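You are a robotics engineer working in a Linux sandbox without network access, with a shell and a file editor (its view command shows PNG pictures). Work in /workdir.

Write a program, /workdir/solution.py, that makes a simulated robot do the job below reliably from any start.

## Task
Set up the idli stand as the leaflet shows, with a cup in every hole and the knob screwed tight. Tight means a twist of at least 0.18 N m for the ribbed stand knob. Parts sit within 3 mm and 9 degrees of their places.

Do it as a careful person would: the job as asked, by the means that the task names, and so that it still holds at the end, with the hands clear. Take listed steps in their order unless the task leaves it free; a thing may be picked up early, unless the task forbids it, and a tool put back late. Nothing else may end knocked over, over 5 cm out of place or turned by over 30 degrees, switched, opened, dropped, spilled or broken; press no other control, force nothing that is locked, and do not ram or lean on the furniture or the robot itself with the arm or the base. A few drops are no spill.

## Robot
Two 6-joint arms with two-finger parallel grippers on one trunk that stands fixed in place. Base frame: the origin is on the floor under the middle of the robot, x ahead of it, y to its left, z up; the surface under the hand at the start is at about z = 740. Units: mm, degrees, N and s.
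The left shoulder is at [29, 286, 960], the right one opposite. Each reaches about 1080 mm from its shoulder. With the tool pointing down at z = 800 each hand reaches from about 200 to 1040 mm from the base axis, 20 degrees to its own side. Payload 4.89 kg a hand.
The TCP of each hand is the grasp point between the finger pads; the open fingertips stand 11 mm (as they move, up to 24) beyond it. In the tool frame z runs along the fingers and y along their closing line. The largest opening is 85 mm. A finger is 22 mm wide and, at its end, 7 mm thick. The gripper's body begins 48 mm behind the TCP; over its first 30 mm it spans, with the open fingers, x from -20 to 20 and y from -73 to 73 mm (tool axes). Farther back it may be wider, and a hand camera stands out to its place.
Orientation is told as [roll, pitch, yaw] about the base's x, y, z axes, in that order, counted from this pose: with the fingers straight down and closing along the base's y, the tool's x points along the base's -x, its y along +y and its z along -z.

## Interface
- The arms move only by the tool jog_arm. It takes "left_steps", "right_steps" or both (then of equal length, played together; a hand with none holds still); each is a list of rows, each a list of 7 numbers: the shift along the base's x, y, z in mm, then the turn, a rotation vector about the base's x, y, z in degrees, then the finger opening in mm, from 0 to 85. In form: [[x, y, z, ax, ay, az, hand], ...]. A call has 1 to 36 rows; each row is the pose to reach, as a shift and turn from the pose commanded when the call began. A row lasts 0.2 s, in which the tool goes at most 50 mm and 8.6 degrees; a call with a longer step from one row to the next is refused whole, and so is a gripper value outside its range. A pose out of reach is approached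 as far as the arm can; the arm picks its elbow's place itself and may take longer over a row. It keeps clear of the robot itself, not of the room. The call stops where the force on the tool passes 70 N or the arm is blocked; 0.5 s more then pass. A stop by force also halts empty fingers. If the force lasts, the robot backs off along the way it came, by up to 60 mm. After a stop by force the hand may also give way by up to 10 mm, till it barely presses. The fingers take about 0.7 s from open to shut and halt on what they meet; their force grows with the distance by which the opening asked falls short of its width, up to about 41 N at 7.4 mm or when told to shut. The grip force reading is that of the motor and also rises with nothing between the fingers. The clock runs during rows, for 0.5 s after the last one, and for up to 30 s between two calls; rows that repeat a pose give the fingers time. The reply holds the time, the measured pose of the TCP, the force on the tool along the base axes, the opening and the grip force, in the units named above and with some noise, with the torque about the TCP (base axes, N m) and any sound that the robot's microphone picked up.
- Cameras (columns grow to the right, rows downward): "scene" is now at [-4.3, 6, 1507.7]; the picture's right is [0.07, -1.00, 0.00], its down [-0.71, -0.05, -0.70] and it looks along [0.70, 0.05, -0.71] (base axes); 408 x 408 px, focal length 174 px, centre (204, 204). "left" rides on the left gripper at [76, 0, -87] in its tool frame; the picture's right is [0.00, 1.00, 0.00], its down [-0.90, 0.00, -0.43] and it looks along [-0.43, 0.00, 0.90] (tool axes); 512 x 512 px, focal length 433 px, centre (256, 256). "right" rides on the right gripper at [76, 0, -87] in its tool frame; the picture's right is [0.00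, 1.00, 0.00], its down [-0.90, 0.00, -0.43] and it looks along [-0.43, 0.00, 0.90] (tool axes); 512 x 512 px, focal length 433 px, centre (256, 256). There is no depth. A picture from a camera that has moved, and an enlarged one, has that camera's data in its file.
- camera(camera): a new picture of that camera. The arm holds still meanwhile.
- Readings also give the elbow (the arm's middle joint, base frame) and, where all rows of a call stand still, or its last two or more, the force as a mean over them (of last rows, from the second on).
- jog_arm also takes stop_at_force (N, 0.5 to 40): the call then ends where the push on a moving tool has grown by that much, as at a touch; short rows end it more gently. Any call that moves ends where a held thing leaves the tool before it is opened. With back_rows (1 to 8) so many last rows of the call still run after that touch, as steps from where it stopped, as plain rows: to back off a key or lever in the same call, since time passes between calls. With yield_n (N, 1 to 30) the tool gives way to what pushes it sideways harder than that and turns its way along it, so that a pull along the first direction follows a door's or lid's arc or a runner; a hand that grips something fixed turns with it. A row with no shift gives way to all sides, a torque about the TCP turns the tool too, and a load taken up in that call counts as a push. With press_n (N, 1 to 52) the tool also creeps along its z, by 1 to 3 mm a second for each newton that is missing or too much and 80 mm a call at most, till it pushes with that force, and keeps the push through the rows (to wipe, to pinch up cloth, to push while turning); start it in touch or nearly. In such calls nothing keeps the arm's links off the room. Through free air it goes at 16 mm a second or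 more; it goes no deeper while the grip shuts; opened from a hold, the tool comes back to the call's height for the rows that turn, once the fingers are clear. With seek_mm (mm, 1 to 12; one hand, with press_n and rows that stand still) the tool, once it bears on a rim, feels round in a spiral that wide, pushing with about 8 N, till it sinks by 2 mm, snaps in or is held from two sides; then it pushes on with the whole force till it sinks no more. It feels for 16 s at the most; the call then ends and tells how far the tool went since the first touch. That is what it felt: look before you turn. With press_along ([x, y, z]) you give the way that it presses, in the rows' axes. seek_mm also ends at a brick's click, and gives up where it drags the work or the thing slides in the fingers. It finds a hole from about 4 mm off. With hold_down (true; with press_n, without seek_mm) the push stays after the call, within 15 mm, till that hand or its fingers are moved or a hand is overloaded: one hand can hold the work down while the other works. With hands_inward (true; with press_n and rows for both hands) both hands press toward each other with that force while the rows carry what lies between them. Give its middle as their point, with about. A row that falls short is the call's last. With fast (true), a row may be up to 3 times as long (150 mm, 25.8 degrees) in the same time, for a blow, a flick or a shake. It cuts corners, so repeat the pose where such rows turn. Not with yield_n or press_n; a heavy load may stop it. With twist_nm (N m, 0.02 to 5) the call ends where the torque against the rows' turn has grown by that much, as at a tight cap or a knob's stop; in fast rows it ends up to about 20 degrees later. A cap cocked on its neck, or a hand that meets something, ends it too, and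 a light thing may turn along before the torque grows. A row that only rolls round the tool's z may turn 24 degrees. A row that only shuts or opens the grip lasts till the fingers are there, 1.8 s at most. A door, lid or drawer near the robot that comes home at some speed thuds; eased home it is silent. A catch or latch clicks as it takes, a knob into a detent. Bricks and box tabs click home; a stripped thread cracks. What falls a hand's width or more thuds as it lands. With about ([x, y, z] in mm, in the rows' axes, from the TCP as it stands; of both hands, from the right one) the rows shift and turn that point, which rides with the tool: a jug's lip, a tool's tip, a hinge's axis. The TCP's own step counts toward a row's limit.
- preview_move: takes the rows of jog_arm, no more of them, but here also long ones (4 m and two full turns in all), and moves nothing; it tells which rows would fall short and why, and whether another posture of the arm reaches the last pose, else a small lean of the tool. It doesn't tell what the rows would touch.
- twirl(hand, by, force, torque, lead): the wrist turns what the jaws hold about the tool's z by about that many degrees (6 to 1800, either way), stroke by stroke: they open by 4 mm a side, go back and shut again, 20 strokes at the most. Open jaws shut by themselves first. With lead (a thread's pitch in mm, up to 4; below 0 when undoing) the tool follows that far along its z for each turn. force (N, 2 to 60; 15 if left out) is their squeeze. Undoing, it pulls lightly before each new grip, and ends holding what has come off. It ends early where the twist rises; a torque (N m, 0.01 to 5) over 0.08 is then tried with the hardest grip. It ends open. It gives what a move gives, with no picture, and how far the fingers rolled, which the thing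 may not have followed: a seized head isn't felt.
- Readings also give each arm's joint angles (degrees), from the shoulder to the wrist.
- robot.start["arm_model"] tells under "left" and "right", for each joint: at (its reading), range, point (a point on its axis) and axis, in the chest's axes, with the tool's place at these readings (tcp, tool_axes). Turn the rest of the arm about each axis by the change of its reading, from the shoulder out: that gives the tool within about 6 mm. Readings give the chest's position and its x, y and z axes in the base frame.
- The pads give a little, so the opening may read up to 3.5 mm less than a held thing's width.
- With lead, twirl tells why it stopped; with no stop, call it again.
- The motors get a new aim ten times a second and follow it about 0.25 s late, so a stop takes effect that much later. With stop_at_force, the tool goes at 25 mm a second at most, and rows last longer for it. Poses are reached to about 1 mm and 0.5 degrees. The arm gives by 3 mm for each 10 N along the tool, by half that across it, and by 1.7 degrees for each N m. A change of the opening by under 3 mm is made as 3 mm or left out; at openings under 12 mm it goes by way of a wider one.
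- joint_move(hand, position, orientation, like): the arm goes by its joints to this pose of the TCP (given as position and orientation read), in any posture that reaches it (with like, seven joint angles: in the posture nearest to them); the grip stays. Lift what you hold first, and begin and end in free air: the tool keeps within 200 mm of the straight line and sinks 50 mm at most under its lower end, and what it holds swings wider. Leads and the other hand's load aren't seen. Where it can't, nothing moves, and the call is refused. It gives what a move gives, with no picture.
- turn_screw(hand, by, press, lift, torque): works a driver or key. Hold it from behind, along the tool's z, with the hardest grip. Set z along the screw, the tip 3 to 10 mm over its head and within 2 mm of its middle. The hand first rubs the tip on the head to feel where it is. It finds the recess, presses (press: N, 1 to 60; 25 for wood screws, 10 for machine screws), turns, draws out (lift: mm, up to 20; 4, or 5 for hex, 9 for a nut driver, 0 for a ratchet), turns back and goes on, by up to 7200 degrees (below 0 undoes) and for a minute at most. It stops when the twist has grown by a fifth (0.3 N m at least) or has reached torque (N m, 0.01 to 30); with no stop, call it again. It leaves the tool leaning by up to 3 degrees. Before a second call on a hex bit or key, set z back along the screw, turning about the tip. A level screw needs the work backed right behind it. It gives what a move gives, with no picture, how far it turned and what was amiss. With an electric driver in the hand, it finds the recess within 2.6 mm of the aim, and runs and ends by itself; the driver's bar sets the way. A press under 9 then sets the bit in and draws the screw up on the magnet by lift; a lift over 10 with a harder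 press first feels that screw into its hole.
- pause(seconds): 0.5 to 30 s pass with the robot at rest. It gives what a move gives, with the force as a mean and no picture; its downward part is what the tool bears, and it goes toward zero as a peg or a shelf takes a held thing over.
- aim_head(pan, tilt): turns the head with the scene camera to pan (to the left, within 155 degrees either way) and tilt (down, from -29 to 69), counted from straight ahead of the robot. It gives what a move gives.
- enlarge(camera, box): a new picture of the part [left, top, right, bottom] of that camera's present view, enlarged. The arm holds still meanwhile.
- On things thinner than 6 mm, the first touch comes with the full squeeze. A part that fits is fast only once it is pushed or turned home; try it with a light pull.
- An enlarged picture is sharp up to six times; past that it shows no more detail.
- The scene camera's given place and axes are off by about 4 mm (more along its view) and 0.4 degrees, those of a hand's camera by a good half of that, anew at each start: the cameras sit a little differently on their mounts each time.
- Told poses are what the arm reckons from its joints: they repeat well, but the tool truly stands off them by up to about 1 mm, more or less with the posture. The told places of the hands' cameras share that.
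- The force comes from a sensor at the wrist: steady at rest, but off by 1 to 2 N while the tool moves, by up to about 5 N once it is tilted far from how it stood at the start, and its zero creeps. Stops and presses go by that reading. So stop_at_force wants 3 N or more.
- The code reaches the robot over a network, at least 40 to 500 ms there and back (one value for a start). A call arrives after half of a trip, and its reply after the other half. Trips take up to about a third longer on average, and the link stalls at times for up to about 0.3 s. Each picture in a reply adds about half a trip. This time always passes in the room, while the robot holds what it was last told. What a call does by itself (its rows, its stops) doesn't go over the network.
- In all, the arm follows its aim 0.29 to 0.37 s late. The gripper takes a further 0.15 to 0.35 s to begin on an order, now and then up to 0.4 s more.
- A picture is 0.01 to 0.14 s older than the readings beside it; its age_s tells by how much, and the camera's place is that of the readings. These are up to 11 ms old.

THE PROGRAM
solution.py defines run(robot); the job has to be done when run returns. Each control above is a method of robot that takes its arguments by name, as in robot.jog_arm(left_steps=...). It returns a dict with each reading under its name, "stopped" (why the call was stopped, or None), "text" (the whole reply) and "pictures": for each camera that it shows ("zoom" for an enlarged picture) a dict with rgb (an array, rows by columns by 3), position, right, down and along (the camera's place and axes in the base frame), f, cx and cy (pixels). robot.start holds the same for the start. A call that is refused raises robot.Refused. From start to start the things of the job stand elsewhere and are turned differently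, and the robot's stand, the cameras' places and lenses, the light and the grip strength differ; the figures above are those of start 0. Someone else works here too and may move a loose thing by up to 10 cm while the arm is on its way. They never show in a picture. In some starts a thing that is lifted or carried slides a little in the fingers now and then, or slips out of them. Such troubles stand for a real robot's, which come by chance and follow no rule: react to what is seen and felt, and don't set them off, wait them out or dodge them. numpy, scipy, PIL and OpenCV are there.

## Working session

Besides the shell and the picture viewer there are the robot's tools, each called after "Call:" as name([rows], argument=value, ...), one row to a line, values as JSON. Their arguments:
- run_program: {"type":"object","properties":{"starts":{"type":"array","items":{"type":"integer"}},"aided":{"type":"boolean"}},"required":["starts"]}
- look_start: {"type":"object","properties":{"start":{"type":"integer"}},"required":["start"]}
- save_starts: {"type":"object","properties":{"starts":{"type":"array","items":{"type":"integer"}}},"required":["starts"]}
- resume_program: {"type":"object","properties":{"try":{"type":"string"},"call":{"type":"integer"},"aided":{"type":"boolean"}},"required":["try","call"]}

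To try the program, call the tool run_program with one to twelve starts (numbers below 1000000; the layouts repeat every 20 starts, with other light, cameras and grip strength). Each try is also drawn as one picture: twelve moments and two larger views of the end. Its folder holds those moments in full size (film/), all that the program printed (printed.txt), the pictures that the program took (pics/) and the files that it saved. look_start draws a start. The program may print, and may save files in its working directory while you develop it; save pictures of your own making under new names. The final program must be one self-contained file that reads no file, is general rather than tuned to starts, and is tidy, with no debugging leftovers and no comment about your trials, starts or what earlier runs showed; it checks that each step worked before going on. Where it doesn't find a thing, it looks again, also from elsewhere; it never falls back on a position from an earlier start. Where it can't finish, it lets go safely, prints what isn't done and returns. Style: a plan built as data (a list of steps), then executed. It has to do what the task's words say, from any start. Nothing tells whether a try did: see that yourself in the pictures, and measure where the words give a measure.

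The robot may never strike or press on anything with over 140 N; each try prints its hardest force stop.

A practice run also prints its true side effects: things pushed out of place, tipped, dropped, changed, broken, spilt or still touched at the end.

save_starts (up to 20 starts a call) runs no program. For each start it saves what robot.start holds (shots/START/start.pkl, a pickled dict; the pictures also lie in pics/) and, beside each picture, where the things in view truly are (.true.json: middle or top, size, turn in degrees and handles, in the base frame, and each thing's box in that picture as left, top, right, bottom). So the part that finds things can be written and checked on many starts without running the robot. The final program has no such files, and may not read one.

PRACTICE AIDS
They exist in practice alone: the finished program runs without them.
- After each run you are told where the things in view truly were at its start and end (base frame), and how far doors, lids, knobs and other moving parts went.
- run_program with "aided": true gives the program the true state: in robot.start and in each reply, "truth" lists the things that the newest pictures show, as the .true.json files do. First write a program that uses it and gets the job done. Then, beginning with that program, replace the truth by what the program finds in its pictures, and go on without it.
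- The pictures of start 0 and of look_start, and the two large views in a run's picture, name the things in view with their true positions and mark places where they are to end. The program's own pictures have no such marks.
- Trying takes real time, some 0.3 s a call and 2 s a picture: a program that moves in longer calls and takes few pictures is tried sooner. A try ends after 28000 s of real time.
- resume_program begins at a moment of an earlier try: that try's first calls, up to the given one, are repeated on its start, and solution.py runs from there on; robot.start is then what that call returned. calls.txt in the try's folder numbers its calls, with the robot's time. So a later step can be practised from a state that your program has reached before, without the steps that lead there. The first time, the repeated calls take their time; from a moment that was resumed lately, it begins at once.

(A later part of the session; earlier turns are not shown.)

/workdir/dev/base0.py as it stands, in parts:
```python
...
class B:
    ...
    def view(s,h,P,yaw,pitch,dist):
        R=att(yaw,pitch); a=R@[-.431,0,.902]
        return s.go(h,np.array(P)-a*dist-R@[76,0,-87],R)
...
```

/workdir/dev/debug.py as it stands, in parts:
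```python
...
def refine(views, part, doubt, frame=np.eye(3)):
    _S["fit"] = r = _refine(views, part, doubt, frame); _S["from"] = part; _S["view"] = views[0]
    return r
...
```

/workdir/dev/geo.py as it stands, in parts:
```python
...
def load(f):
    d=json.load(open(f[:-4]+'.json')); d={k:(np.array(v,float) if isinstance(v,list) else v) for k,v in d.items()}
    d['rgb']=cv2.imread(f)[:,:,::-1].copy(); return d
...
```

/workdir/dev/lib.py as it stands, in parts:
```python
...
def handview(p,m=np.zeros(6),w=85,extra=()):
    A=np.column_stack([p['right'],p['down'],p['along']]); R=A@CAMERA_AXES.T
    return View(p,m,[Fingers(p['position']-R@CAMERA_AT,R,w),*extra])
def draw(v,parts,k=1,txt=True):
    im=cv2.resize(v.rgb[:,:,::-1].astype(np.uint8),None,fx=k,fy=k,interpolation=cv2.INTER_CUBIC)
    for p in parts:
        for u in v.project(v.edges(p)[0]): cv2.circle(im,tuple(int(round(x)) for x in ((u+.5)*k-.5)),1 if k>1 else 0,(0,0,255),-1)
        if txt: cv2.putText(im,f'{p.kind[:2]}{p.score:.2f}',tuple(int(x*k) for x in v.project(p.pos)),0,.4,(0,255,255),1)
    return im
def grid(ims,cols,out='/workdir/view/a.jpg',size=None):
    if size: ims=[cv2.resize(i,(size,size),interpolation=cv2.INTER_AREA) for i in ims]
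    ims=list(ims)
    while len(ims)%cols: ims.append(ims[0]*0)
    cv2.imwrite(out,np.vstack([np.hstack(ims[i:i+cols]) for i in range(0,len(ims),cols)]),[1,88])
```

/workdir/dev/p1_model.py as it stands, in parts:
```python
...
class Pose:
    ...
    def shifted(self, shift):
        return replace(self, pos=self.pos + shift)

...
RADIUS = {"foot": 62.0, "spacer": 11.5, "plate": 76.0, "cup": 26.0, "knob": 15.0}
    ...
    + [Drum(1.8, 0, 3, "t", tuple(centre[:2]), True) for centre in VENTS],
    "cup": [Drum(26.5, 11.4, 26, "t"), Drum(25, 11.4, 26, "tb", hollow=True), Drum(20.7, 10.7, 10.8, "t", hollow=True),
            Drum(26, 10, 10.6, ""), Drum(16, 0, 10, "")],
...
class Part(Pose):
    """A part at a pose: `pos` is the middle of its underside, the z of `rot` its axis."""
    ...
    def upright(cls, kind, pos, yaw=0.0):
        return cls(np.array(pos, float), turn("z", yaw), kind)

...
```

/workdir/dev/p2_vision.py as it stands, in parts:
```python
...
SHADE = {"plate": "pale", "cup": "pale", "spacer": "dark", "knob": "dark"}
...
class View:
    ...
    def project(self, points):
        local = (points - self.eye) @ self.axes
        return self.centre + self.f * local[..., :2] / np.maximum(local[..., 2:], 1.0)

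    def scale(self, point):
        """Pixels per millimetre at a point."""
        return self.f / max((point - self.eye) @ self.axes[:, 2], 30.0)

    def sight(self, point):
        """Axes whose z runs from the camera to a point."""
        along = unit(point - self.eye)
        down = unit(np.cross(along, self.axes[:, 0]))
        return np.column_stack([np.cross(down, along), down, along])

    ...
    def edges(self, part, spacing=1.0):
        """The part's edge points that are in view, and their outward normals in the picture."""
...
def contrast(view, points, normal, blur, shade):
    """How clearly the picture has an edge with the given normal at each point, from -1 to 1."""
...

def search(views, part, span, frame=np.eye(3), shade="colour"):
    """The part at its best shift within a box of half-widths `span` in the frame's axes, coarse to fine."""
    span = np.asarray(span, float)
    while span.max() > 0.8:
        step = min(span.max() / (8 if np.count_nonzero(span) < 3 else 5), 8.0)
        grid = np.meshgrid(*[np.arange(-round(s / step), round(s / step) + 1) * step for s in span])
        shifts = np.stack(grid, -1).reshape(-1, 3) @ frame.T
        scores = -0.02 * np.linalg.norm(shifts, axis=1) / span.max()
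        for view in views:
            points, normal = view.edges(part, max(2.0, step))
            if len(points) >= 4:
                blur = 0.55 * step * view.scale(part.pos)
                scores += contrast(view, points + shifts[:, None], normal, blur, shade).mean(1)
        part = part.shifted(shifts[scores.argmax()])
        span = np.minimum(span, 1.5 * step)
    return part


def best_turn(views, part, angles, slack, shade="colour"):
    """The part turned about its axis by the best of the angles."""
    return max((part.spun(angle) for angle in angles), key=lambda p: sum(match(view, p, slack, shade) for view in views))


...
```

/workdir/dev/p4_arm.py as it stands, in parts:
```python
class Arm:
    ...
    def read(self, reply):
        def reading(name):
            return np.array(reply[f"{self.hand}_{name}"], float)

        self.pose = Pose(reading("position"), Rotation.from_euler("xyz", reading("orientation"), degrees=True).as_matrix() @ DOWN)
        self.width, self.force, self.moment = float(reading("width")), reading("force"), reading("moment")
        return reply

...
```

View /workdir/view/a.jpg

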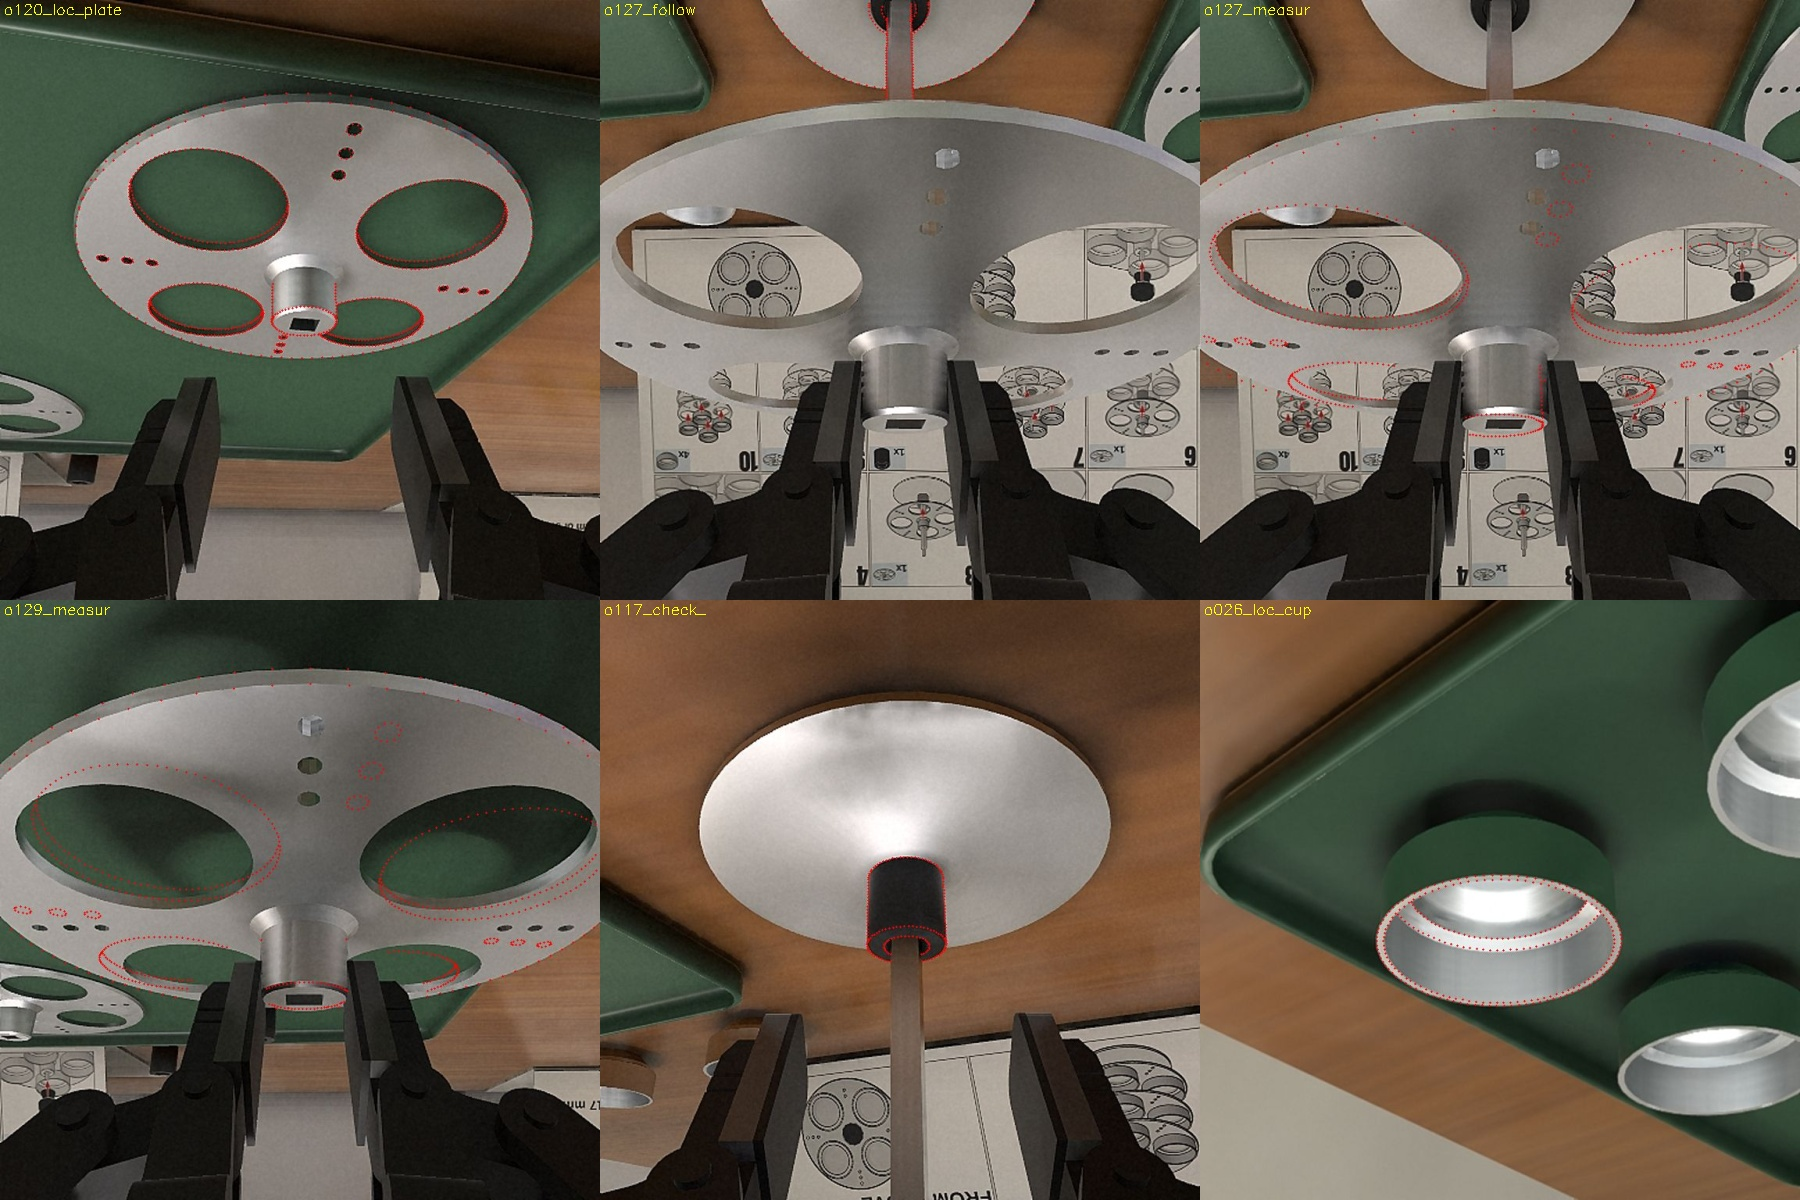

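```bash
cd /workdir && grep -rhi "mean" runs/*/printed.txt | cut -c1-300 | sort | uniq -c | sort -rn | head -5; cat dev/geo.py; cat runs/012_start0/pics/022_zoom.json; ls runs/012_start0/pics | grep png | tr '\n' ' '; sed -n 1,45p runs/012_start0/log.txt | cut -c1-160
```

```text
import json,cv2,numpy as np
def load(f):
    d=json.load(open(f[:-4]+'.json')); d={k:(np.array(v,float) if isinstance(v,list) else v) for k,v in d.items()}
    d['rgb']=cv2.imread(f)[:,:,::-1].copy(); return d
def ray(p,u,v): return p['along']+p['right']*(u-p['cx'])/p['f']+p['down']*(v-p['cy'])/p['f']
def onz(p,u,v,z):
    r=ray(p,u,v); return p['position']+r*(z-p['position'][2])/r[2]
def onplane(p,u,v,P,n):
    r=ray(p,u,v); n=np.array(n,float); return p['position']+r*((np.array(P)-p['position'])@n)/(r@n)
{"position": [421.6, 386.3, 896.0], "right": [-0.2789, 0.9603, 0.0017], "down": [0.5474, 0.1575, 0.8219], "along": [0.789, 0.2302, -0.5697], "f": 553.7, "cx": 261.1, "cy": 253.4, "age_s": 0.033}000_left.png 000_right.png 000_scene.png 007_scene.png 008_zoom.png 009_zoom.png 010_zoom.png 013_zoom.png 016_zoom.png 019_zoom.png 022_zoom.png 027_zoom.png 030_zoom.png 033_zoom.png 036_zoom.png 042_scene.png 043_zoom.png 044_zoom.png 045_zoom.png 048_zoom.png 051_zoom.png 053_zoom.png 057_zoom.png 063_scene.png 064_zoom.png 065_zoom.png 066_zoom.png 069_zoom.png 071_zoom.png 074_zoom.png 076_zoom.png 082_scene.png 083_zoom.png 084_zoom.png 085_zoom.png 088_zoom.png 090_zoom.png 093_zoom.png 095_zoom.png 101_scene.png 102_zoom.png 103_zoom.png 104_zoom.png 107_zoom.png 109_zoom.png 111_zoom.png 114_zoom.png 120_zoom.png 123_zoom.png 127_zoom.png 130_zoom.png 138_zoom.png 145_zoom.png 148_zoom.png 156_zoom.png 159_zoom.png 161_zoom.png 163_zoom.png 165_zoom.png 167_zoom.png [0 t0] STEP find the foot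 and its rod cpu 1
[9 t10]   find_stand foot [739.   54.2 740. ] y0.0 tilt0.0 s0.53 err [4.  4.2 0.5] tilt 0 dyaw 12.0
[9 t10]   detect p(622,259)0.68 p(806,260)0.64 p(621,443)0.63 c(589,-192)0.67 c(675,-186)0.64 c(601,-364)0.61 c(687,-358)0.61 c(583,-107)0.59 c(669,-101)0.58 c(
[17 t39]   locate plate [621.8 438.3 745.3] y0.4 tilt0.0 s0.66 err [ 3.8 -1.7  1.3] tilt 0 dyaw 0.4 moved [ 0.9 -4.4  1.3]
[17 t39]   locate plate [621.5 441.9 745.5] y0.4 tilt0.0 s0.68 err [3.5 1.9 1.5] tilt 0 dyaw 0.4 moved [ 0.5 -0.8  1.5]
[17 t39]   locate plate [617.4 442.1 745.6] y0.5 tilt0.0 s0.66 err [-0.6  2.1  1.6] tilt 0 dyaw 0.5 moved [-3.6 -0.5  1.6]
[17 t39]   locate plate [619.5 441.7 746.8] y0.4 tilt0.0 s0.64 err [1.5 1.7 2.8] tilt 0 dyaw 0.4 moved [-1.4 -0.9  2.8]
[17 t39]   mount [-1.6 -1.9  0.2] [2.2 0.  0. ] plate [619.3 439.9 744. ] y0.2 tilt0.0 s0.63 err [ 1.3 -0.1  0. ] tilt 0 dyaw 0.2
[26 t69]   locate cup [ 597.  -371.2  737.5] y0.0 tilt0.0 s0.64 err [ 3.  -3.2 -6.5] tilt 0 moved [-2.5 -4.2 -6.5]
[26 t69]   locate cup [ 598.7 -365.1  737.7] y0.0 tilt0.0 s0.58 err [ 4.7  2.9 -6.3] tilt 0 moved [-0.8  1.9 -6.3]
[26 t69]   locate cup [ 592.5 -364.5  741.2] y0.0 tilt1.8 s0.59 err [-1.3  3.1 -2.8] tilt 0 moved [-7.   2.4 -2.8]
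[26 t69]   locate cup [ 601.2 -368.7  740.3] y0.0 tilt0.0 s0.64 err [ 7.2 -0.7 -3.7] tilt 0 moved [ 1.6 -1.8 -3.7]
[26 t69] TROUBLE the pictures of the cup disagree
[34 t80]   find_stand foot [737.3  51.4 740. ] y0.0 tilt0.0 s0.53 err [2.3 1.4 0.5] tilt 0 dyaw 12.0
[34 t80]   detect p(620,256)0.68 p(804,257)0.64 p(619,440)0.63 c(673,-189)0.64 c(600,-367)0.61 c(685,-361)0.61 c(582,-110)0.59 c(667,-104)0.59 c(588,-196)0.58 c
[42 t110]   locate cup [ 597.3 -368.8  741.4] y-0.0 tilt1.7 s0.55 err [ 3.6 -0.5 -2.6] tilt 0 moved [-2.2 -1.8 -2.6]
[42 t110]   locate cup [ 598.6 -365.1  737.6] y0.0 tilt0.0 s0.57 err [ 4.6  2.9 -6.4] tilt 0 moved [-0.9  1.9 -6.4]
[42 t110]   locate cup [ 592.4 -364.7  741.5] y0.0 tilt1.8 s0.58 err [-1.4  3.  -2.5] tilt 0 moved [-7.1  2.3 -2.5]
[42 t110]   locate cup [ 601.1 -368.7  740.3] y0.0 tilt0.0 s0.65 err [ 7.1 -0.7 -3.7] tilt 0 moved [ 1.5 -1.8 -3.7]
[42 t110] TROUBLE the pictures of the cup disagree
[50 t120]   find_stand foot [737.3  51.4 740. ] y0.0 tilt0.0 s0.53 err [2.3 1.4 0.5] tilt 0 dyaw 12.0
[50 t120]   detect p(620,256)0.67 p(804,257)0.64 p(619,440)0.63 c(673,-189)0.64 c(600,-367)0.61 c(685,-361)0.61 c(582,-110)0.59 c(667,-104)0.59 c(588,-196)0.58 
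[58 t149]   locate cup [ 597.4 -371.2  737.6] y0.0 tilt0.0 s0.64 err [ 3.4 -3.2 -6.4] tilt 0 moved [-2.1 -4.2 -6.4]
[58 t149]   locate cup [ 595.  -364.8  743.6] y0.0 tilt0.0 s0.47 err [ 1.   3.2 -0.4] tilt 0 moved [-4.5  2.2 -0.4]
[58 t149]   locate cup [ 592.4 -364.4  741.4] y0.0 tilt1.8 s0.59 err [-1.4  3.2 -2.6] tilt 0 moved [-7.1  2.5 -2.6]
[58 t149]   locate cup [ 601.1 -368.8  740.4] y0.0 tilt0.0 s0.65 err [ 7.1 -0.8 -3.6] tilt 0 moved [ 1.6 -1.9 -3.6]
[58 t149] TROUBLE the pictures of the cup disagree
[66 t160]   find_stand foot [737.3  51.4 740. ] y0.0 tilt0.0 s0.53 err [2.3 1.4 0.5] tilt 0 dyaw 12.0
[66 t160]   detect p(620,256)0.67 p(804,257)0.64 p(619,440)0.63 c(673,-189)0.63 c(600,-367)0.61 c(685,-361)0.61 c(582,-110)0.59 c(588,-196)0.58 c(667,-104)0.58 
[74 t190]   locate cup [ 597.6 -368.3  742. ] y0.0 tilt0.0 s0.52 err [ 3.6 -0.3 -2. ] tilt 0 moved [-1.9 -1.3 -2. ]
[74 t190]   locate cup [ 598.7 -365.2  737.7] y0.0 tilt0.0 s0.57 err [ 4.7  2.8 -6.3] tilt 0 moved [-0.8  1.8 -6.3]
[74 t190]   locate cup [ 592.4 -364.5  741.6] y0.0 tilt1.8 s0.59 err [-1.4  3.1 -2.4] tilt 0 moved [-7.2  2.5 -2.4]
[74 t190]   locate cup [ 601.1 -368.9  740.5] y0.0 tilt0.0 s0.65 err [ 7.1 -0.9 -3.5] tilt 0 moved [ 1.6 -1.9 -3.5]
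[74 t190] TROUBLE the pictures of the cup disagree
[82 t200]   find_stand foot [737.3  51.4 740. ] y0.0 tilt0.0 s0.53 err [2.3 1.4 0.5] tilt 0 dyaw 12.0
[82 t200]   detect p(620,256)0.67 p(804,257)0.64 p(619,440)0.63 c(673,-189)0.63 c(600,-367)0.61 c(685,-361)0.61 c(582,-110)0.59 c(667,-104)0.58 c(588,-196)0.58 
[90 t230]   locate cup [ 597.2 -371.   737.6] y0.0 tilt0.0 s0.64 err [ 3.2 -3.  -6.4] tilt 0 moved [-2.3 -4.  -6.4]
[90 t230]   locate cup [ 598.6 -364.9  737.3] y0.0 tilt0.0 s0.57 err [ 4.6  3.1 -6.7] tilt 0 moved [-0.9  2.1 -6.7]
[90 t230]   locate cup [ 592.6 -364.6  741.3] y0.0 tilt1.8 s0.60 err [-1.3  3.  -2.7] tilt 0 moved [-7.   2.4 -2.7]
[90 t230]   locate cup [ 601.  -368.8  740.2] y0.0 tilt0.0 s0.65 err [ 7.  -0.8 -3.8] tilt 0 moved [ 1.5 -1.8 -3.8]
[90 t230]   mount [-2.5 -0.4 -6.9] [ 0.7 -0.6  0.2] cup [ 594.3 -367.1  744. ] y0.0 tilt0.0 s0.61 err [0.3 0.9 0. ] tilt 0
[95 t249]   follow_stand foot [735.   50.6 740.9] y0.0 tilt0.0 s0.37 err [0.  0.6 1.4] tilt 0 dyaw 12.0 moved [ 0.3 -0.7]
[101 t259]   rod [-12.    1.2] err [0.  0.6 1.4] tilt 0 dyaw 0.0
[101 t259] STEP slide spacer 1 down the rod cpu 32
[101 t259]  take left spacer [753.9 437.9 744. ] score 17.0 lean 37 yaw 10
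```

```bash
cd /workdir && cat > dev/t8.py <<'E'
import sys; sys.path.insert(0,'/workdir/dev')
exec(open('/workdir/dev/lib.py').read())
S={'012_start0':([27,30,33,36],(594,-368,744)),'012_start6':([26,29,31,34],(622,-230,744))}
import os
print(sorted(os.listdir('/workdir/runs/012_start15/pics'))[:40])
ims=[]
for run,(ns,P) in S.items():
  for n in ns:
    p=load(f'/workdir/runs/{run}/pics/{n:03d}_zoom.png'); v=handview(p)
    u=v.project(np.array(P)+[0,0,22]); s=int(v.scale(np.array(P))*38)
    x0,y0=max(int(u[0])-s,0),max(int(u[1])-s,0)
    ims.append(cv2.resize(p['rgb'][y0:y0+2*s,x0:x0+2*s,::-1],(450,450),interpolation=cv2.INTER_CUBIC))
grid(ims,4)
E
python3 dev/t8.py
```

```text
['000_left.json', '000_left.png', '000_right.json', '000_right.png', '000_scene.json', '000_scene.png', '007_scene.json', '007_scene.png', '008_zoom.json', '008_zoom.png', '009_zoom.json', '009_zoom.png', '010_zoom.json', '010_zoom.png', '013_zoom.json', '013_zoom.png', '015_zoom.json', '015_zoom.png', '018_zoom.json', '018_zoom.png', '021_zoom.json', '021_zoom.png', '026_zoom.json', '026_zoom.png', '028_zoom.json', '028_zoom.png', '031_zoom.json', '031_zoom.png', '034_zoom.json', '034_zoom.png', '041_zoom.json', '041_zoom.png', '044_zoom.json', '044_zoom.png', '048_zoom.json', '048_zoom.png', '052_zoom.json', '052_zoom.png', '061_zoom.json', '061_zoom.png']
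```

View /workdir/view/a.jpg

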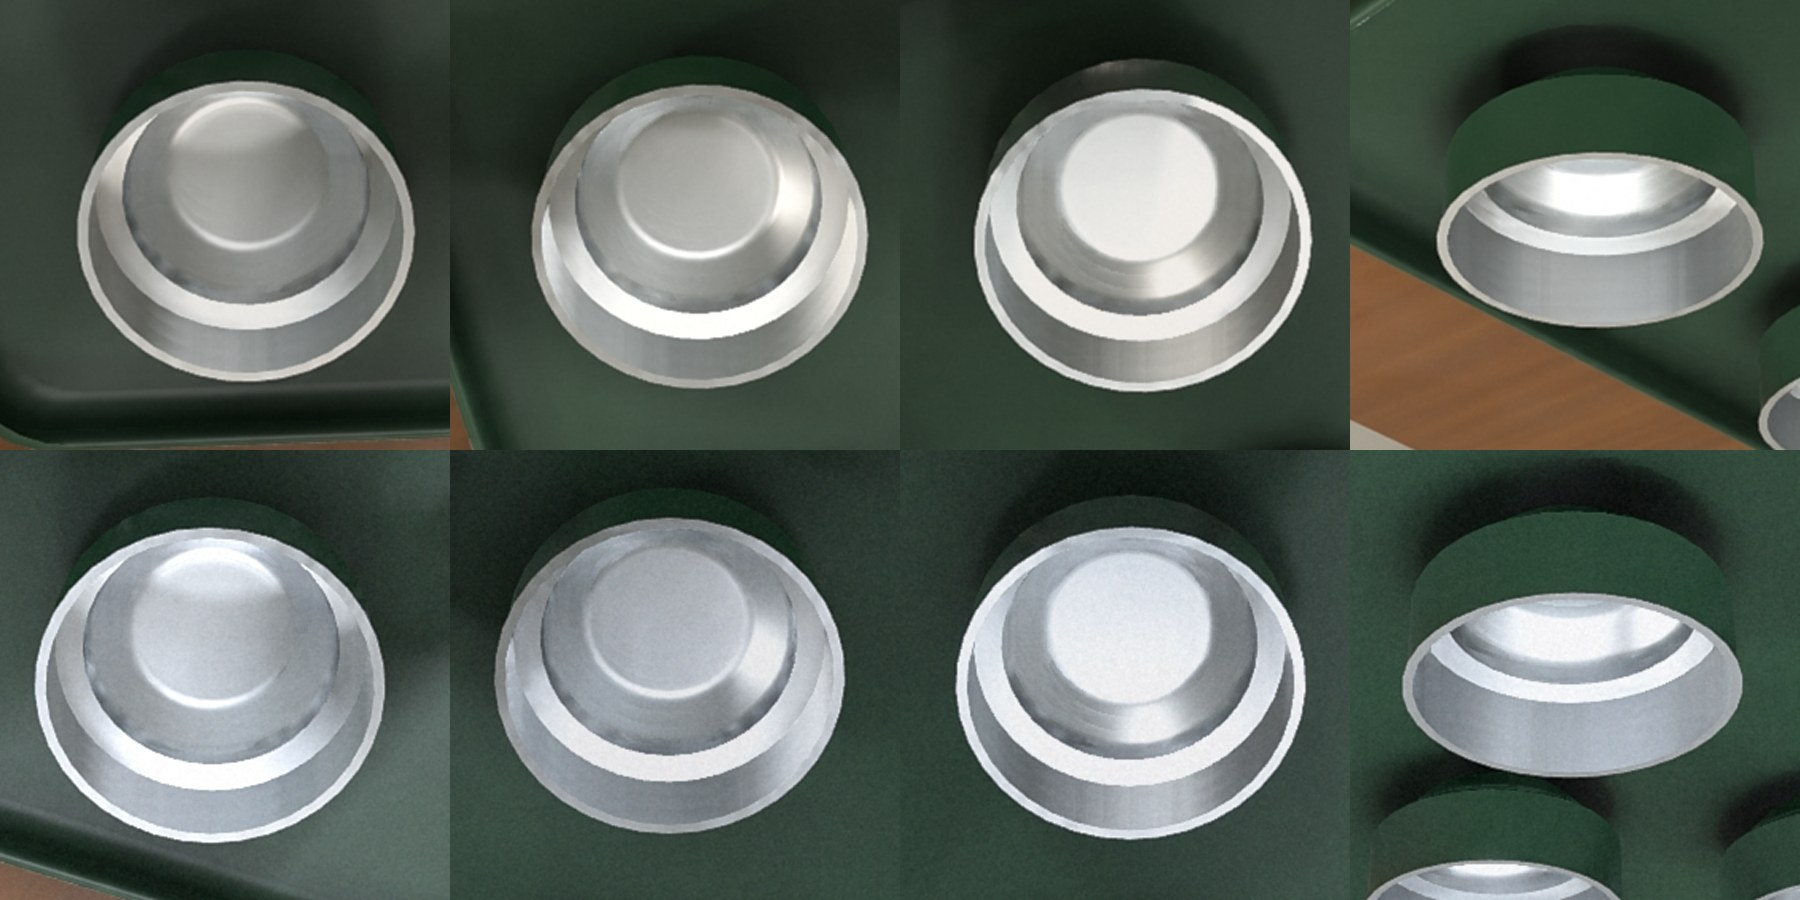

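```bash
cd /workdir && cat > dev/t8.py <<'E'
import sys; sys.path.insert(0,'/workdir/dev')
exec(open('/workdir/dev/lib.py').read())
S={'012_start0':([27,30,33,36,48,51,53,57],(594,-368,744)),'012_start6':([26,29,31,34],(622,-230,744)),'012_start15':([26,28,31,34],(652,-306,744))}
rng=np.random.default_rng(0)
def loc(view,part,span):
    fr=view.sight(part.middle)
    part=search([view],part,(span,span,0),fr,SHADE[part.kind])
    c=[refine([view],search([view],part.shifted(d*view.sight(part.middle)[:,2]),(3,3,0),fr),(3,3,3,0,0,0)) for d in (-9,-3,3,9)]
    return c
for run,(ns,P) in S.items():
  for n in ns:
    p=load(f'/workdir/runs/{run}/pics/{n:03d}_zoom.png'); v=handview(p)
    t=time.time()
    c=loc(v,Part.upright('cup',np.array(P)+[*rng.normal(0,4,2),0]),20)
    print(run,n,round(time.time()-t,2),*[f"{(x.pos-P)@v.sight(x.middle)}{x.score:.2f}" for x in c])
E
python3 dev/t8.py
```

```text
012_start0 27 0.29 [ 3.   -0.66 -4.76]0.44 [ 3.4  -0.68 -0.43]0.51 [2.96 0.12 7.3 ]0.65 [2.96 0.13 7.45]0.64
012_start0 30 0.25 [ 3.55  0.76 -5.87]0.36 [ 3.28  0.33 -0.14]0.47 [3.55 1.2  7.52]0.58 [3.55 1.21 7.64]0.58
012_start0 33 0.26 [ 2.1   0.29 -4.79]0.46 [1.75 0.97 0.04]0.53 [2.33 1.67 7.69]0.67 [2.33 1.67 7.88]0.67
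012_start0 36 0.25 [ 11.92 -17.43  -6.05]0.07 [ 12.23 -16.44   0.01]0.07 [ 12.92 -15.75   6.19]0.08 [ 11.06 -13.89  11.66]0.09
012_start0 48 0.27 [ 3.3  -0.78 -3.93]0.43 [ 3.66 -0.86 -0.23]0.51 [ 3.32 -0.01  7.23]0.64 [ 3.32 -0.    7.4 ]0.64
012_start0 51 0.28 [ 3.42 -0.07 -7.02]0.37 [ 3.1   0.31 -0.66]0.45 [3.93 0.4  0.9 ]0.46 [3.49 1.12 7.65]0.57
012_start0 53 0.31 [ 2.65 -0.1  -7.08]0.39 [ 2.6   0.75 -0.46]0.52 [2.26 0.8  0.76]0.53 [2.44 1.68 7.84]0.65
012_start0 57 0.32 [ 3.82 -0.27 -7.32]0.50 [ 3.1   0.29 -0.35]0.59 [3.84 0.39 6.78]0.65 [3.81 0.39 7.25]0.65
012_start6 26 0.28 [-2.9  -0.19 -8.87]0.47 [-2.44  0.62 -2.18]0.62 [-2.45  0.64 -1.95]0.62 [-2.75  1.63  6.1 ]0.42
012_start6 29 0.28 [-1.75 -1.14 -8.93]0.44 [-1.03 -0.67 -2.38]0.55 [-1.04 -0.66 -2.22]0.55 [-1.1   0.39  6.49]0.37
012_start6 31 0.3 [ 0.56  0.36 -2.29]0.67 [ 0.62  0.39 -1.81]0.67 [ 0.58  0.62 -0.46]0.66 [0.43 1.59 7.95]0.46
012_start6 34 0.28 [ -1.42  -0.77 -10.27]0.55 [-0.67 -0.65 -3.16]0.62 [-0.67 -0.64 -2.89]0.61 [-0.77 -0.49 -1.45]0.61
012_start15 26 0.29 [-2.45 -0.48 -7.89]0.46 [-2.64  0.45 -0.29]0.59 [-2.64  0.46 -0.11]0.59 [-3.14  1.22  6.87]0.43
012_start15 28 0.28 [-1.38 -0.43 -8.01]0.42 [-1.9   0.33 -0.38]0.50 [-1.9   0.33 -0.25]0.50 [-2.08  0.85  3.37]0.41
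012_start15 31 0.41 [-1.47  0.3  -7.28]0.51 [-1.47  1.24  0.13]0.61 [-1.47  1.25  0.34]0.61 [-1.52  2.07  6.16]0.46
012_start15 34 0.25 [ -1.57  -0.14 -14.48]0.48 [-0.76  0.33 -6.71]0.55 [-1.55  0.51 -0.66]0.57 [-1.55  0.53 -0.33]0.56
```

```bash
cd /workdir && cat > dev/t8.py <<'E'
import sys; sys.path.insert(0,'/workdir/dev')
exec(open('/workdir/dev/lib.py').read())
S={'012_start0':([27,30,33,36,48,51,53,57],(594,-368,744)),'012_start6':([26,29,31,34],(622,-230,744)),'012_start15':([26,28,31,34],(652,-306,744))}
rng=np.random.default_rng(0)
def loc(view,part,span,shade):
    fr=view.sight(part.middle)
    part=search([view],part,(span,span,0),fr,shade)
    part=search([view],part,(3,3,3),view.sight(part.middle)*[1,1,4])
    return refine([view],part,(3,3,3,0,0,0))
for run,(ns,P) in S.items():
  for n in ns:
    p=load(f'/workdir/runs/{run}/pics/{n:03d}_zoom.png'); v=handview(p)
    t=time.time()
    G=[Part.upright('cup',np.array(P)+[*rng.normal(0,6,2),rng.normal(0,2)]) for _ in range(12)]
    out=[]
    for shade in('colour','pale'):
        c=[loc(v,g,20,shade) for g in G]; b=max(c,key=lambda x:x.score)
        out.append(f"{shade} {(b.pos-P)@v.sight(b.middle)}{b.score:.2f} ok {sum(np.linalg.norm(x.pos-b.pos)<1.5 for x in c)}")
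    print(run,n,round((time.time()-t)/24,2),*out)
E
python3 dev/t8.py
```

```text
012_start0 27 0.18 colour [2.96 0.13 7.43]0.64 ok 12 pale [2.96 0.13 7.39]0.64 ok 12
012_start0 30 0.17 colour [3.55 1.2  7.56]0.58 ok 12 pale [3.55 1.2  7.55]0.58 ok 11
012_start0 33 0.18 colour [2.33 1.67 7.84]0.67 ok 12 pale [2.33 1.67 7.79]0.67 ok 12
012_start0 36 0.15 colour [3.87 0.4  7.1 ]0.64 ok 5 pale [3.87 0.41 7.12]0.64 ok 2
012_start0 48 0.19 colour [ 3.32 -0.01  7.26]0.64 ok 12 pale [ 3.32 -0.01  7.25]0.64 ok 12
012_start0 51 0.19 colour [3.49 1.12 7.62]0.57 ok 11 pale [3.49 1.12 7.58]0.57 ok 11
012_start0 53 0.19 colour [2.44 1.68 7.81]0.65 ok 10 pale [2.44 1.68 7.81]0.65 ok 8
012_start0 57 0.16 colour [3.81 0.38 7.08]0.65 ok 10 pale [3.81 0.38 7.08]0.65 ok 9
012_start6 26 0.17 colour [-2.44  0.62 -2.18]0.62 ok 12 pale [-2.44  0.62 -2.19]0.62 ok 12
012_start6 29 0.18 colour [-1.03 -0.67 -2.35]0.55 ok 12 pale [-1.03 -0.67 -2.41]0.55 ok 12
012_start6 31 0.18 colour [ 0.62  0.39 -1.81]0.67 ok 12 pale [ 0.62  0.39 -1.81]0.67 ok 12
012_start6 34 0.15 colour [-0.66 -0.65 -3.22]0.62 ok 12 pale [-0.66 -0.65 -3.22]0.62 ok 12
012_start15 26 0.19 colour [-2.64  0.46 -0.22]0.59 ok 12 pale [-2.64  0.46 -0.22]0.59 ok 12
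012_start15 28 0.18 colour [-1.9   0.33 -0.34]0.50 ok 12 pale [-1.9   0.33 -0.34]0.50 ok 11
012_start15 31 0.21 colour [-1.47  1.25  0.28]0.61 ok 12 pale [-1.47  1.25  0.27]0.61 ok 12
012_start15 34 0.15 colour [-1.54  0.5  -0.89]0.57 ok 7 pale [-1.54  0.5  -0.9 ]0.57 ok 9
```

```bash
cd /workdir && python3 - <<'E'
import re
f='dev/p2_vision.py'; s=open(f).read()
a=s.index('def search('); b=s.index('def best_turn(')
s=s[:a]+'''def search(views, part, span, frame=np.eye(3), shade="colour", coarsest=8.0):
    """The part at its best shift within a box of half-widths `span` in the frame's axes, coarse to fine."""
    span = np.asarray(span, float)
    while span.max() > 0.8:
        step = min(span.max() / (8 if np.count_nonzero(span) < 3 else 4), coarsest)
        grid = np.meshgrid(*[np.arange(-round(s / step), round(s / step) + 1) * step for s in span])
        shifts = np.stack(grid, -1).reshape(-1, 3) @ frame.T
        scores = -0.02 * np.linalg.norm(shifts, axis=1) / span.max()
        for view in views:
            points, normal = view.edges(part, max(2.0, step))
            if len(points) >= 4:
                blur = 0.55 * step * view.scale(part.pos)
                scores += contrast(view, points + shifts[:, None], normal, blur, shade).mean(1)
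        part = part.shifted(shifts[scores.argmax()])
        span = np.minimum(span, 1.5 * step)
    return part


def search_in_sight(view, part, across, along):
    """The part at its best shift across the line of sight and along it, where a shift shows far less."""
    frame = view.sight(part.middle) * [1, 1, 4]
    return search([view], part, (across, across, along / 4), frame, coarsest=max(1.2, RADIUS[part.kind] / 40))


'''+s[b:]
open(f,'w').write(s)
E
sed -i 's/    part=search(\[view\],part,(span,span,0),fr,shade)/    part=search_in_sight(view,part,span,10)/; /(3,3,3),view.sight/d; s/for shade in(.colour.,.pale.)/for shade in ("colour",)/; s/)\/24,2/)\/12,2/' dev/t8.py; python3 dev/t8.py
```

```text
012_start0 27 0.33 colour [2.96 0.12 7.33]0.65 ok 12
012_start0 30 0.39 colour [3.55 1.2  7.55]0.58 ok 12
012_start0 33 0.39 colour [2.33 1.67 7.8 ]0.67 ok 12
012_start0 36 0.38 colour [3.95 0.42 6.39]0.65 ok 6
012_start0 48 0.33 colour [ 3.32 -0.01  7.26]0.64 ok 12
012_start0 51 0.33 colour [3.49 1.12 7.59]0.57 ok 12
012_start0 53 0.33 colour [2.44 1.67 7.8 ]0.65 ok 11
012_start0 57 0.3 colour [3.78 0.38 6.82]0.65 ok 11
012_start6 26 0.33 colour [-2.44  0.62 -2.21]0.62 ok 12
012_start6 29 0.34 colour [-1.03 -0.67 -2.41]0.55 ok 12
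012_start6 31 0.34 colour [ 0.62  0.39 -1.88]0.67 ok 12
012_start6 34 0.35 colour [-0.84 -0.69 -4.64]0.62 ok 9
012_start15 26 0.42 colour [-2.64  0.46 -0.22]0.59 ok 12
012_start15 28 0.32 colour [-1.9   0.33 -0.35]0.50 ok 8
012_start15 31 0.34 colour [-1.47  1.24  0.2 ]0.61 ok 12
012_start15 34 0.29 colour [-1.51  0.57 -4.41]0.60 ok 2
```

```bash
cd /workdir && cat > dev/t9.py <<'E'
import sys; sys.path.insert(0,'/workdir/dev')
exec(open('/workdir/dev/lib.py').read())
S={'012_start0':([36],(594,-368,744)),'012_start15':([28,34],(652,-306,744))}
rng=np.random.default_rng(0)
ims=[]
for run,(ns,P) in S.items():
  for n in ns:
    p=load(f'/workdir/runs/{run}/pics/{n:03d}_zoom.png'); v=handview(p)
    G=[Part.upright('cup',np.array(P)+[*rng.normal(0,6,2),rng.normal(0,2)]) for _ in range(12)]
    c=[refine([v],search_in_sight(v,g,20,10),(3,3,3,0,0,0)) for g in G]
    c.sort(key=lambda x:-x.score)
    print([f"{(b.pos-P)@v.sight(b.middle)}{b.score:.2f}" for b in c])
    for b in (c[0],c[-1]):
        im=draw(v,[b],3,False); u=v.project(np.array(P)+[0,0,22])*3; s=int(v.scale(np.array(P))*38*3)
        x0,y0=max(int(u[0])-s,0),max(int(u[1])-s,0)
        ims.append(cv2.resize(im[y0:y0+2*s,x0:x0+2*s],(600,600),interpolation=cv2.INTER_AREA))
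grid(ims[::2]+ims[1::2],3)
E
python3 dev/t9.py
```

```text
['[3.87 0.41 6.86]0.65', '[3.89 0.41 6.91]0.64', '[3.88 0.41 6.95]0.64', '[3.86 0.4  7.08]0.64', '[3.87 0.4  7.09]0.64', '[3.87 0.41 7.15]0.64', '[3.87 0.41 7.21]0.64', '[3.87 0.41 7.19]0.64', '[4.27 0.43 3.47]0.62', '[ 3.98  0.01 -4.66]0.54', '[ 3.89 -0.19 -6.61]0.51', '[ 3.86 -0.23 -6.99]0.50']
['[-1.9   0.33 -0.34]0.50', '[-1.9   0.33 -0.33]0.50', '[-1.9   0.33 -0.33]0.50', '[-1.9   0.33 -0.34]0.50', '[-1.9   0.33 -0.35]0.50', '[-1.9   0.33 -0.32]0.50', '[-1.9   0.33 -0.35]0.50', '[-1.9   0.33 -0.39]0.50', '[-1.9   0.33 -0.33]0.50', '[-1.9   0.33 -0.38]0.50', '[-1.9   0.33 -0.33]0.50', '[-1.7  -0.58 -7.66]0.43']
['[-1.68  0.5  -2.51]0.58', '[-1.47  0.5  -1.37]0.58', '[-1.58  0.49 -1.59]0.58', '[-1.6   0.49 -1.38]0.57', '[-1.55  0.5  -1.09]0.57', '[-1.54  0.5  -0.96]0.57', '[-1.53  0.5  -1.  ]0.57', '[-1.54  0.5  -0.84]0.57', '[-1.55  0.5  -0.8 ]0.57', '[-1.75  0.48 -2.18]0.57', '[-0.77  0.33 -6.63]0.55', '[-0.76  0.32 -6.69]0.55']
```

View /workdir/view/a.jpg

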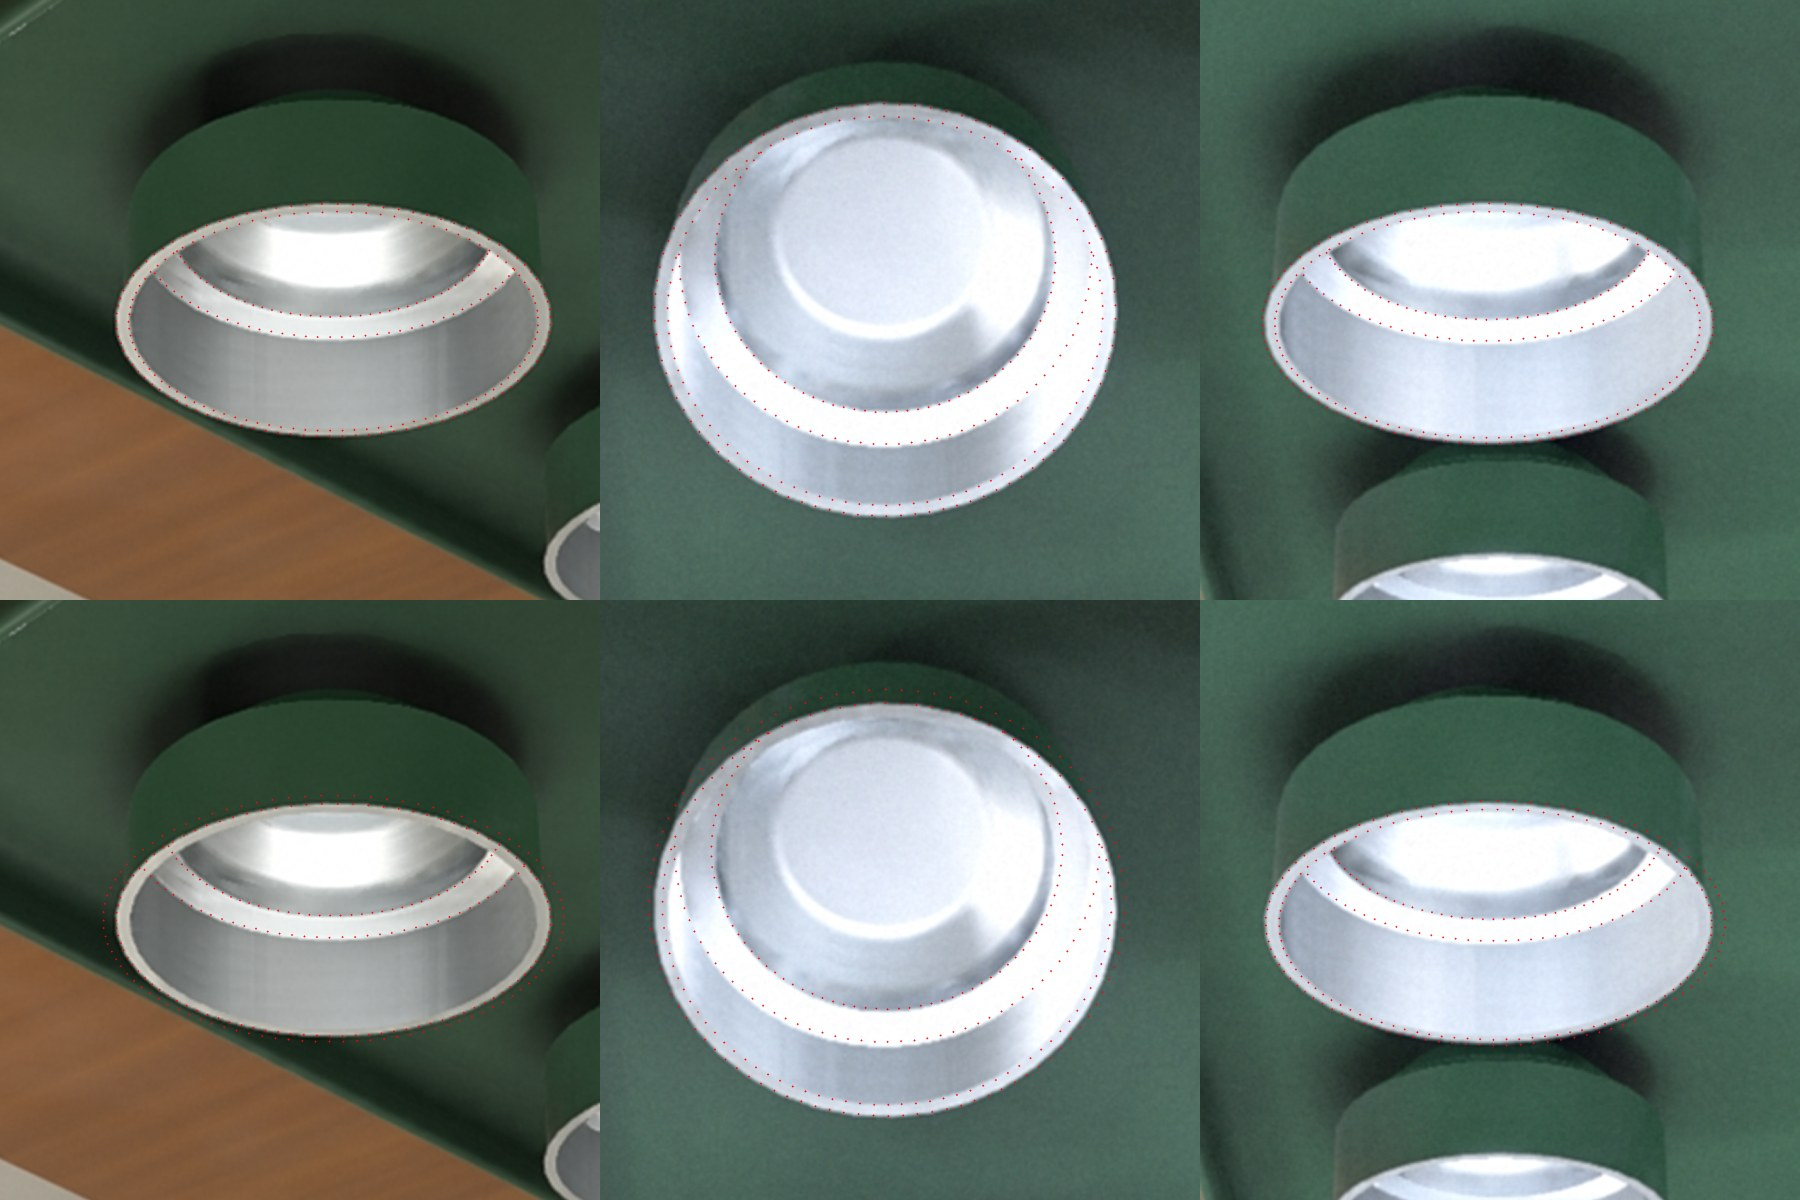

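```bash
cd /workdir && sed -i 's/Drum(25, 11.4, 26, "tb", hollow=True)/Drum(25, 11.4, 26, "b", hollow=True)/' dev/p1_model.py && python3 dev/t8.py
```

```text
012_start0 27 0.22 colour [2.96 0.12 6.98]0.68 ok 12
012_start0 30 0.33 colour [3.55 1.2  7.33]0.67 ok 12
012_start0 33 0.23 colour [2.34 1.68 7.38]0.72 ok 12
012_start0 36 0.18 colour [3.86 0.38 6.65]0.71 ok 12
012_start0 48 0.24 colour [ 3.32 -0.01  6.93]0.67 ok 12
012_start0 51 0.23 colour [3.49 1.12 7.39]0.67 ok 12
012_start0 53 0.2 colour [2.45 1.69 7.37]0.71 ok 12
012_start0 57 0.18 colour [3.81 0.36 6.6 ]0.72 ok 12
012_start6 26 0.3 colour [-2.44  0.62 -2.55]0.66 ok 12
012_start6 29 0.29 colour [-1.03 -0.68 -2.64]0.64 ok 12
012_start6 31 0.28 colour [ 0.63  0.4  -2.31]0.73 ok 12
012_start6 34 0.19 colour [-0.7  -0.67 -3.5 ]0.73 ok 12
012_start15 26 0.23 colour [-2.64  0.46 -0.62]0.63 ok 12
012_start15 28 0.22 colour [-1.9   0.33 -0.48]0.60 ok 12
012_start15 31 0.23 colour [-1.46  1.25 -0.17]0.68 ok 12
012_start15 34 0.24 colour [-1.58  0.49 -1.09]0.67 ok 12
```

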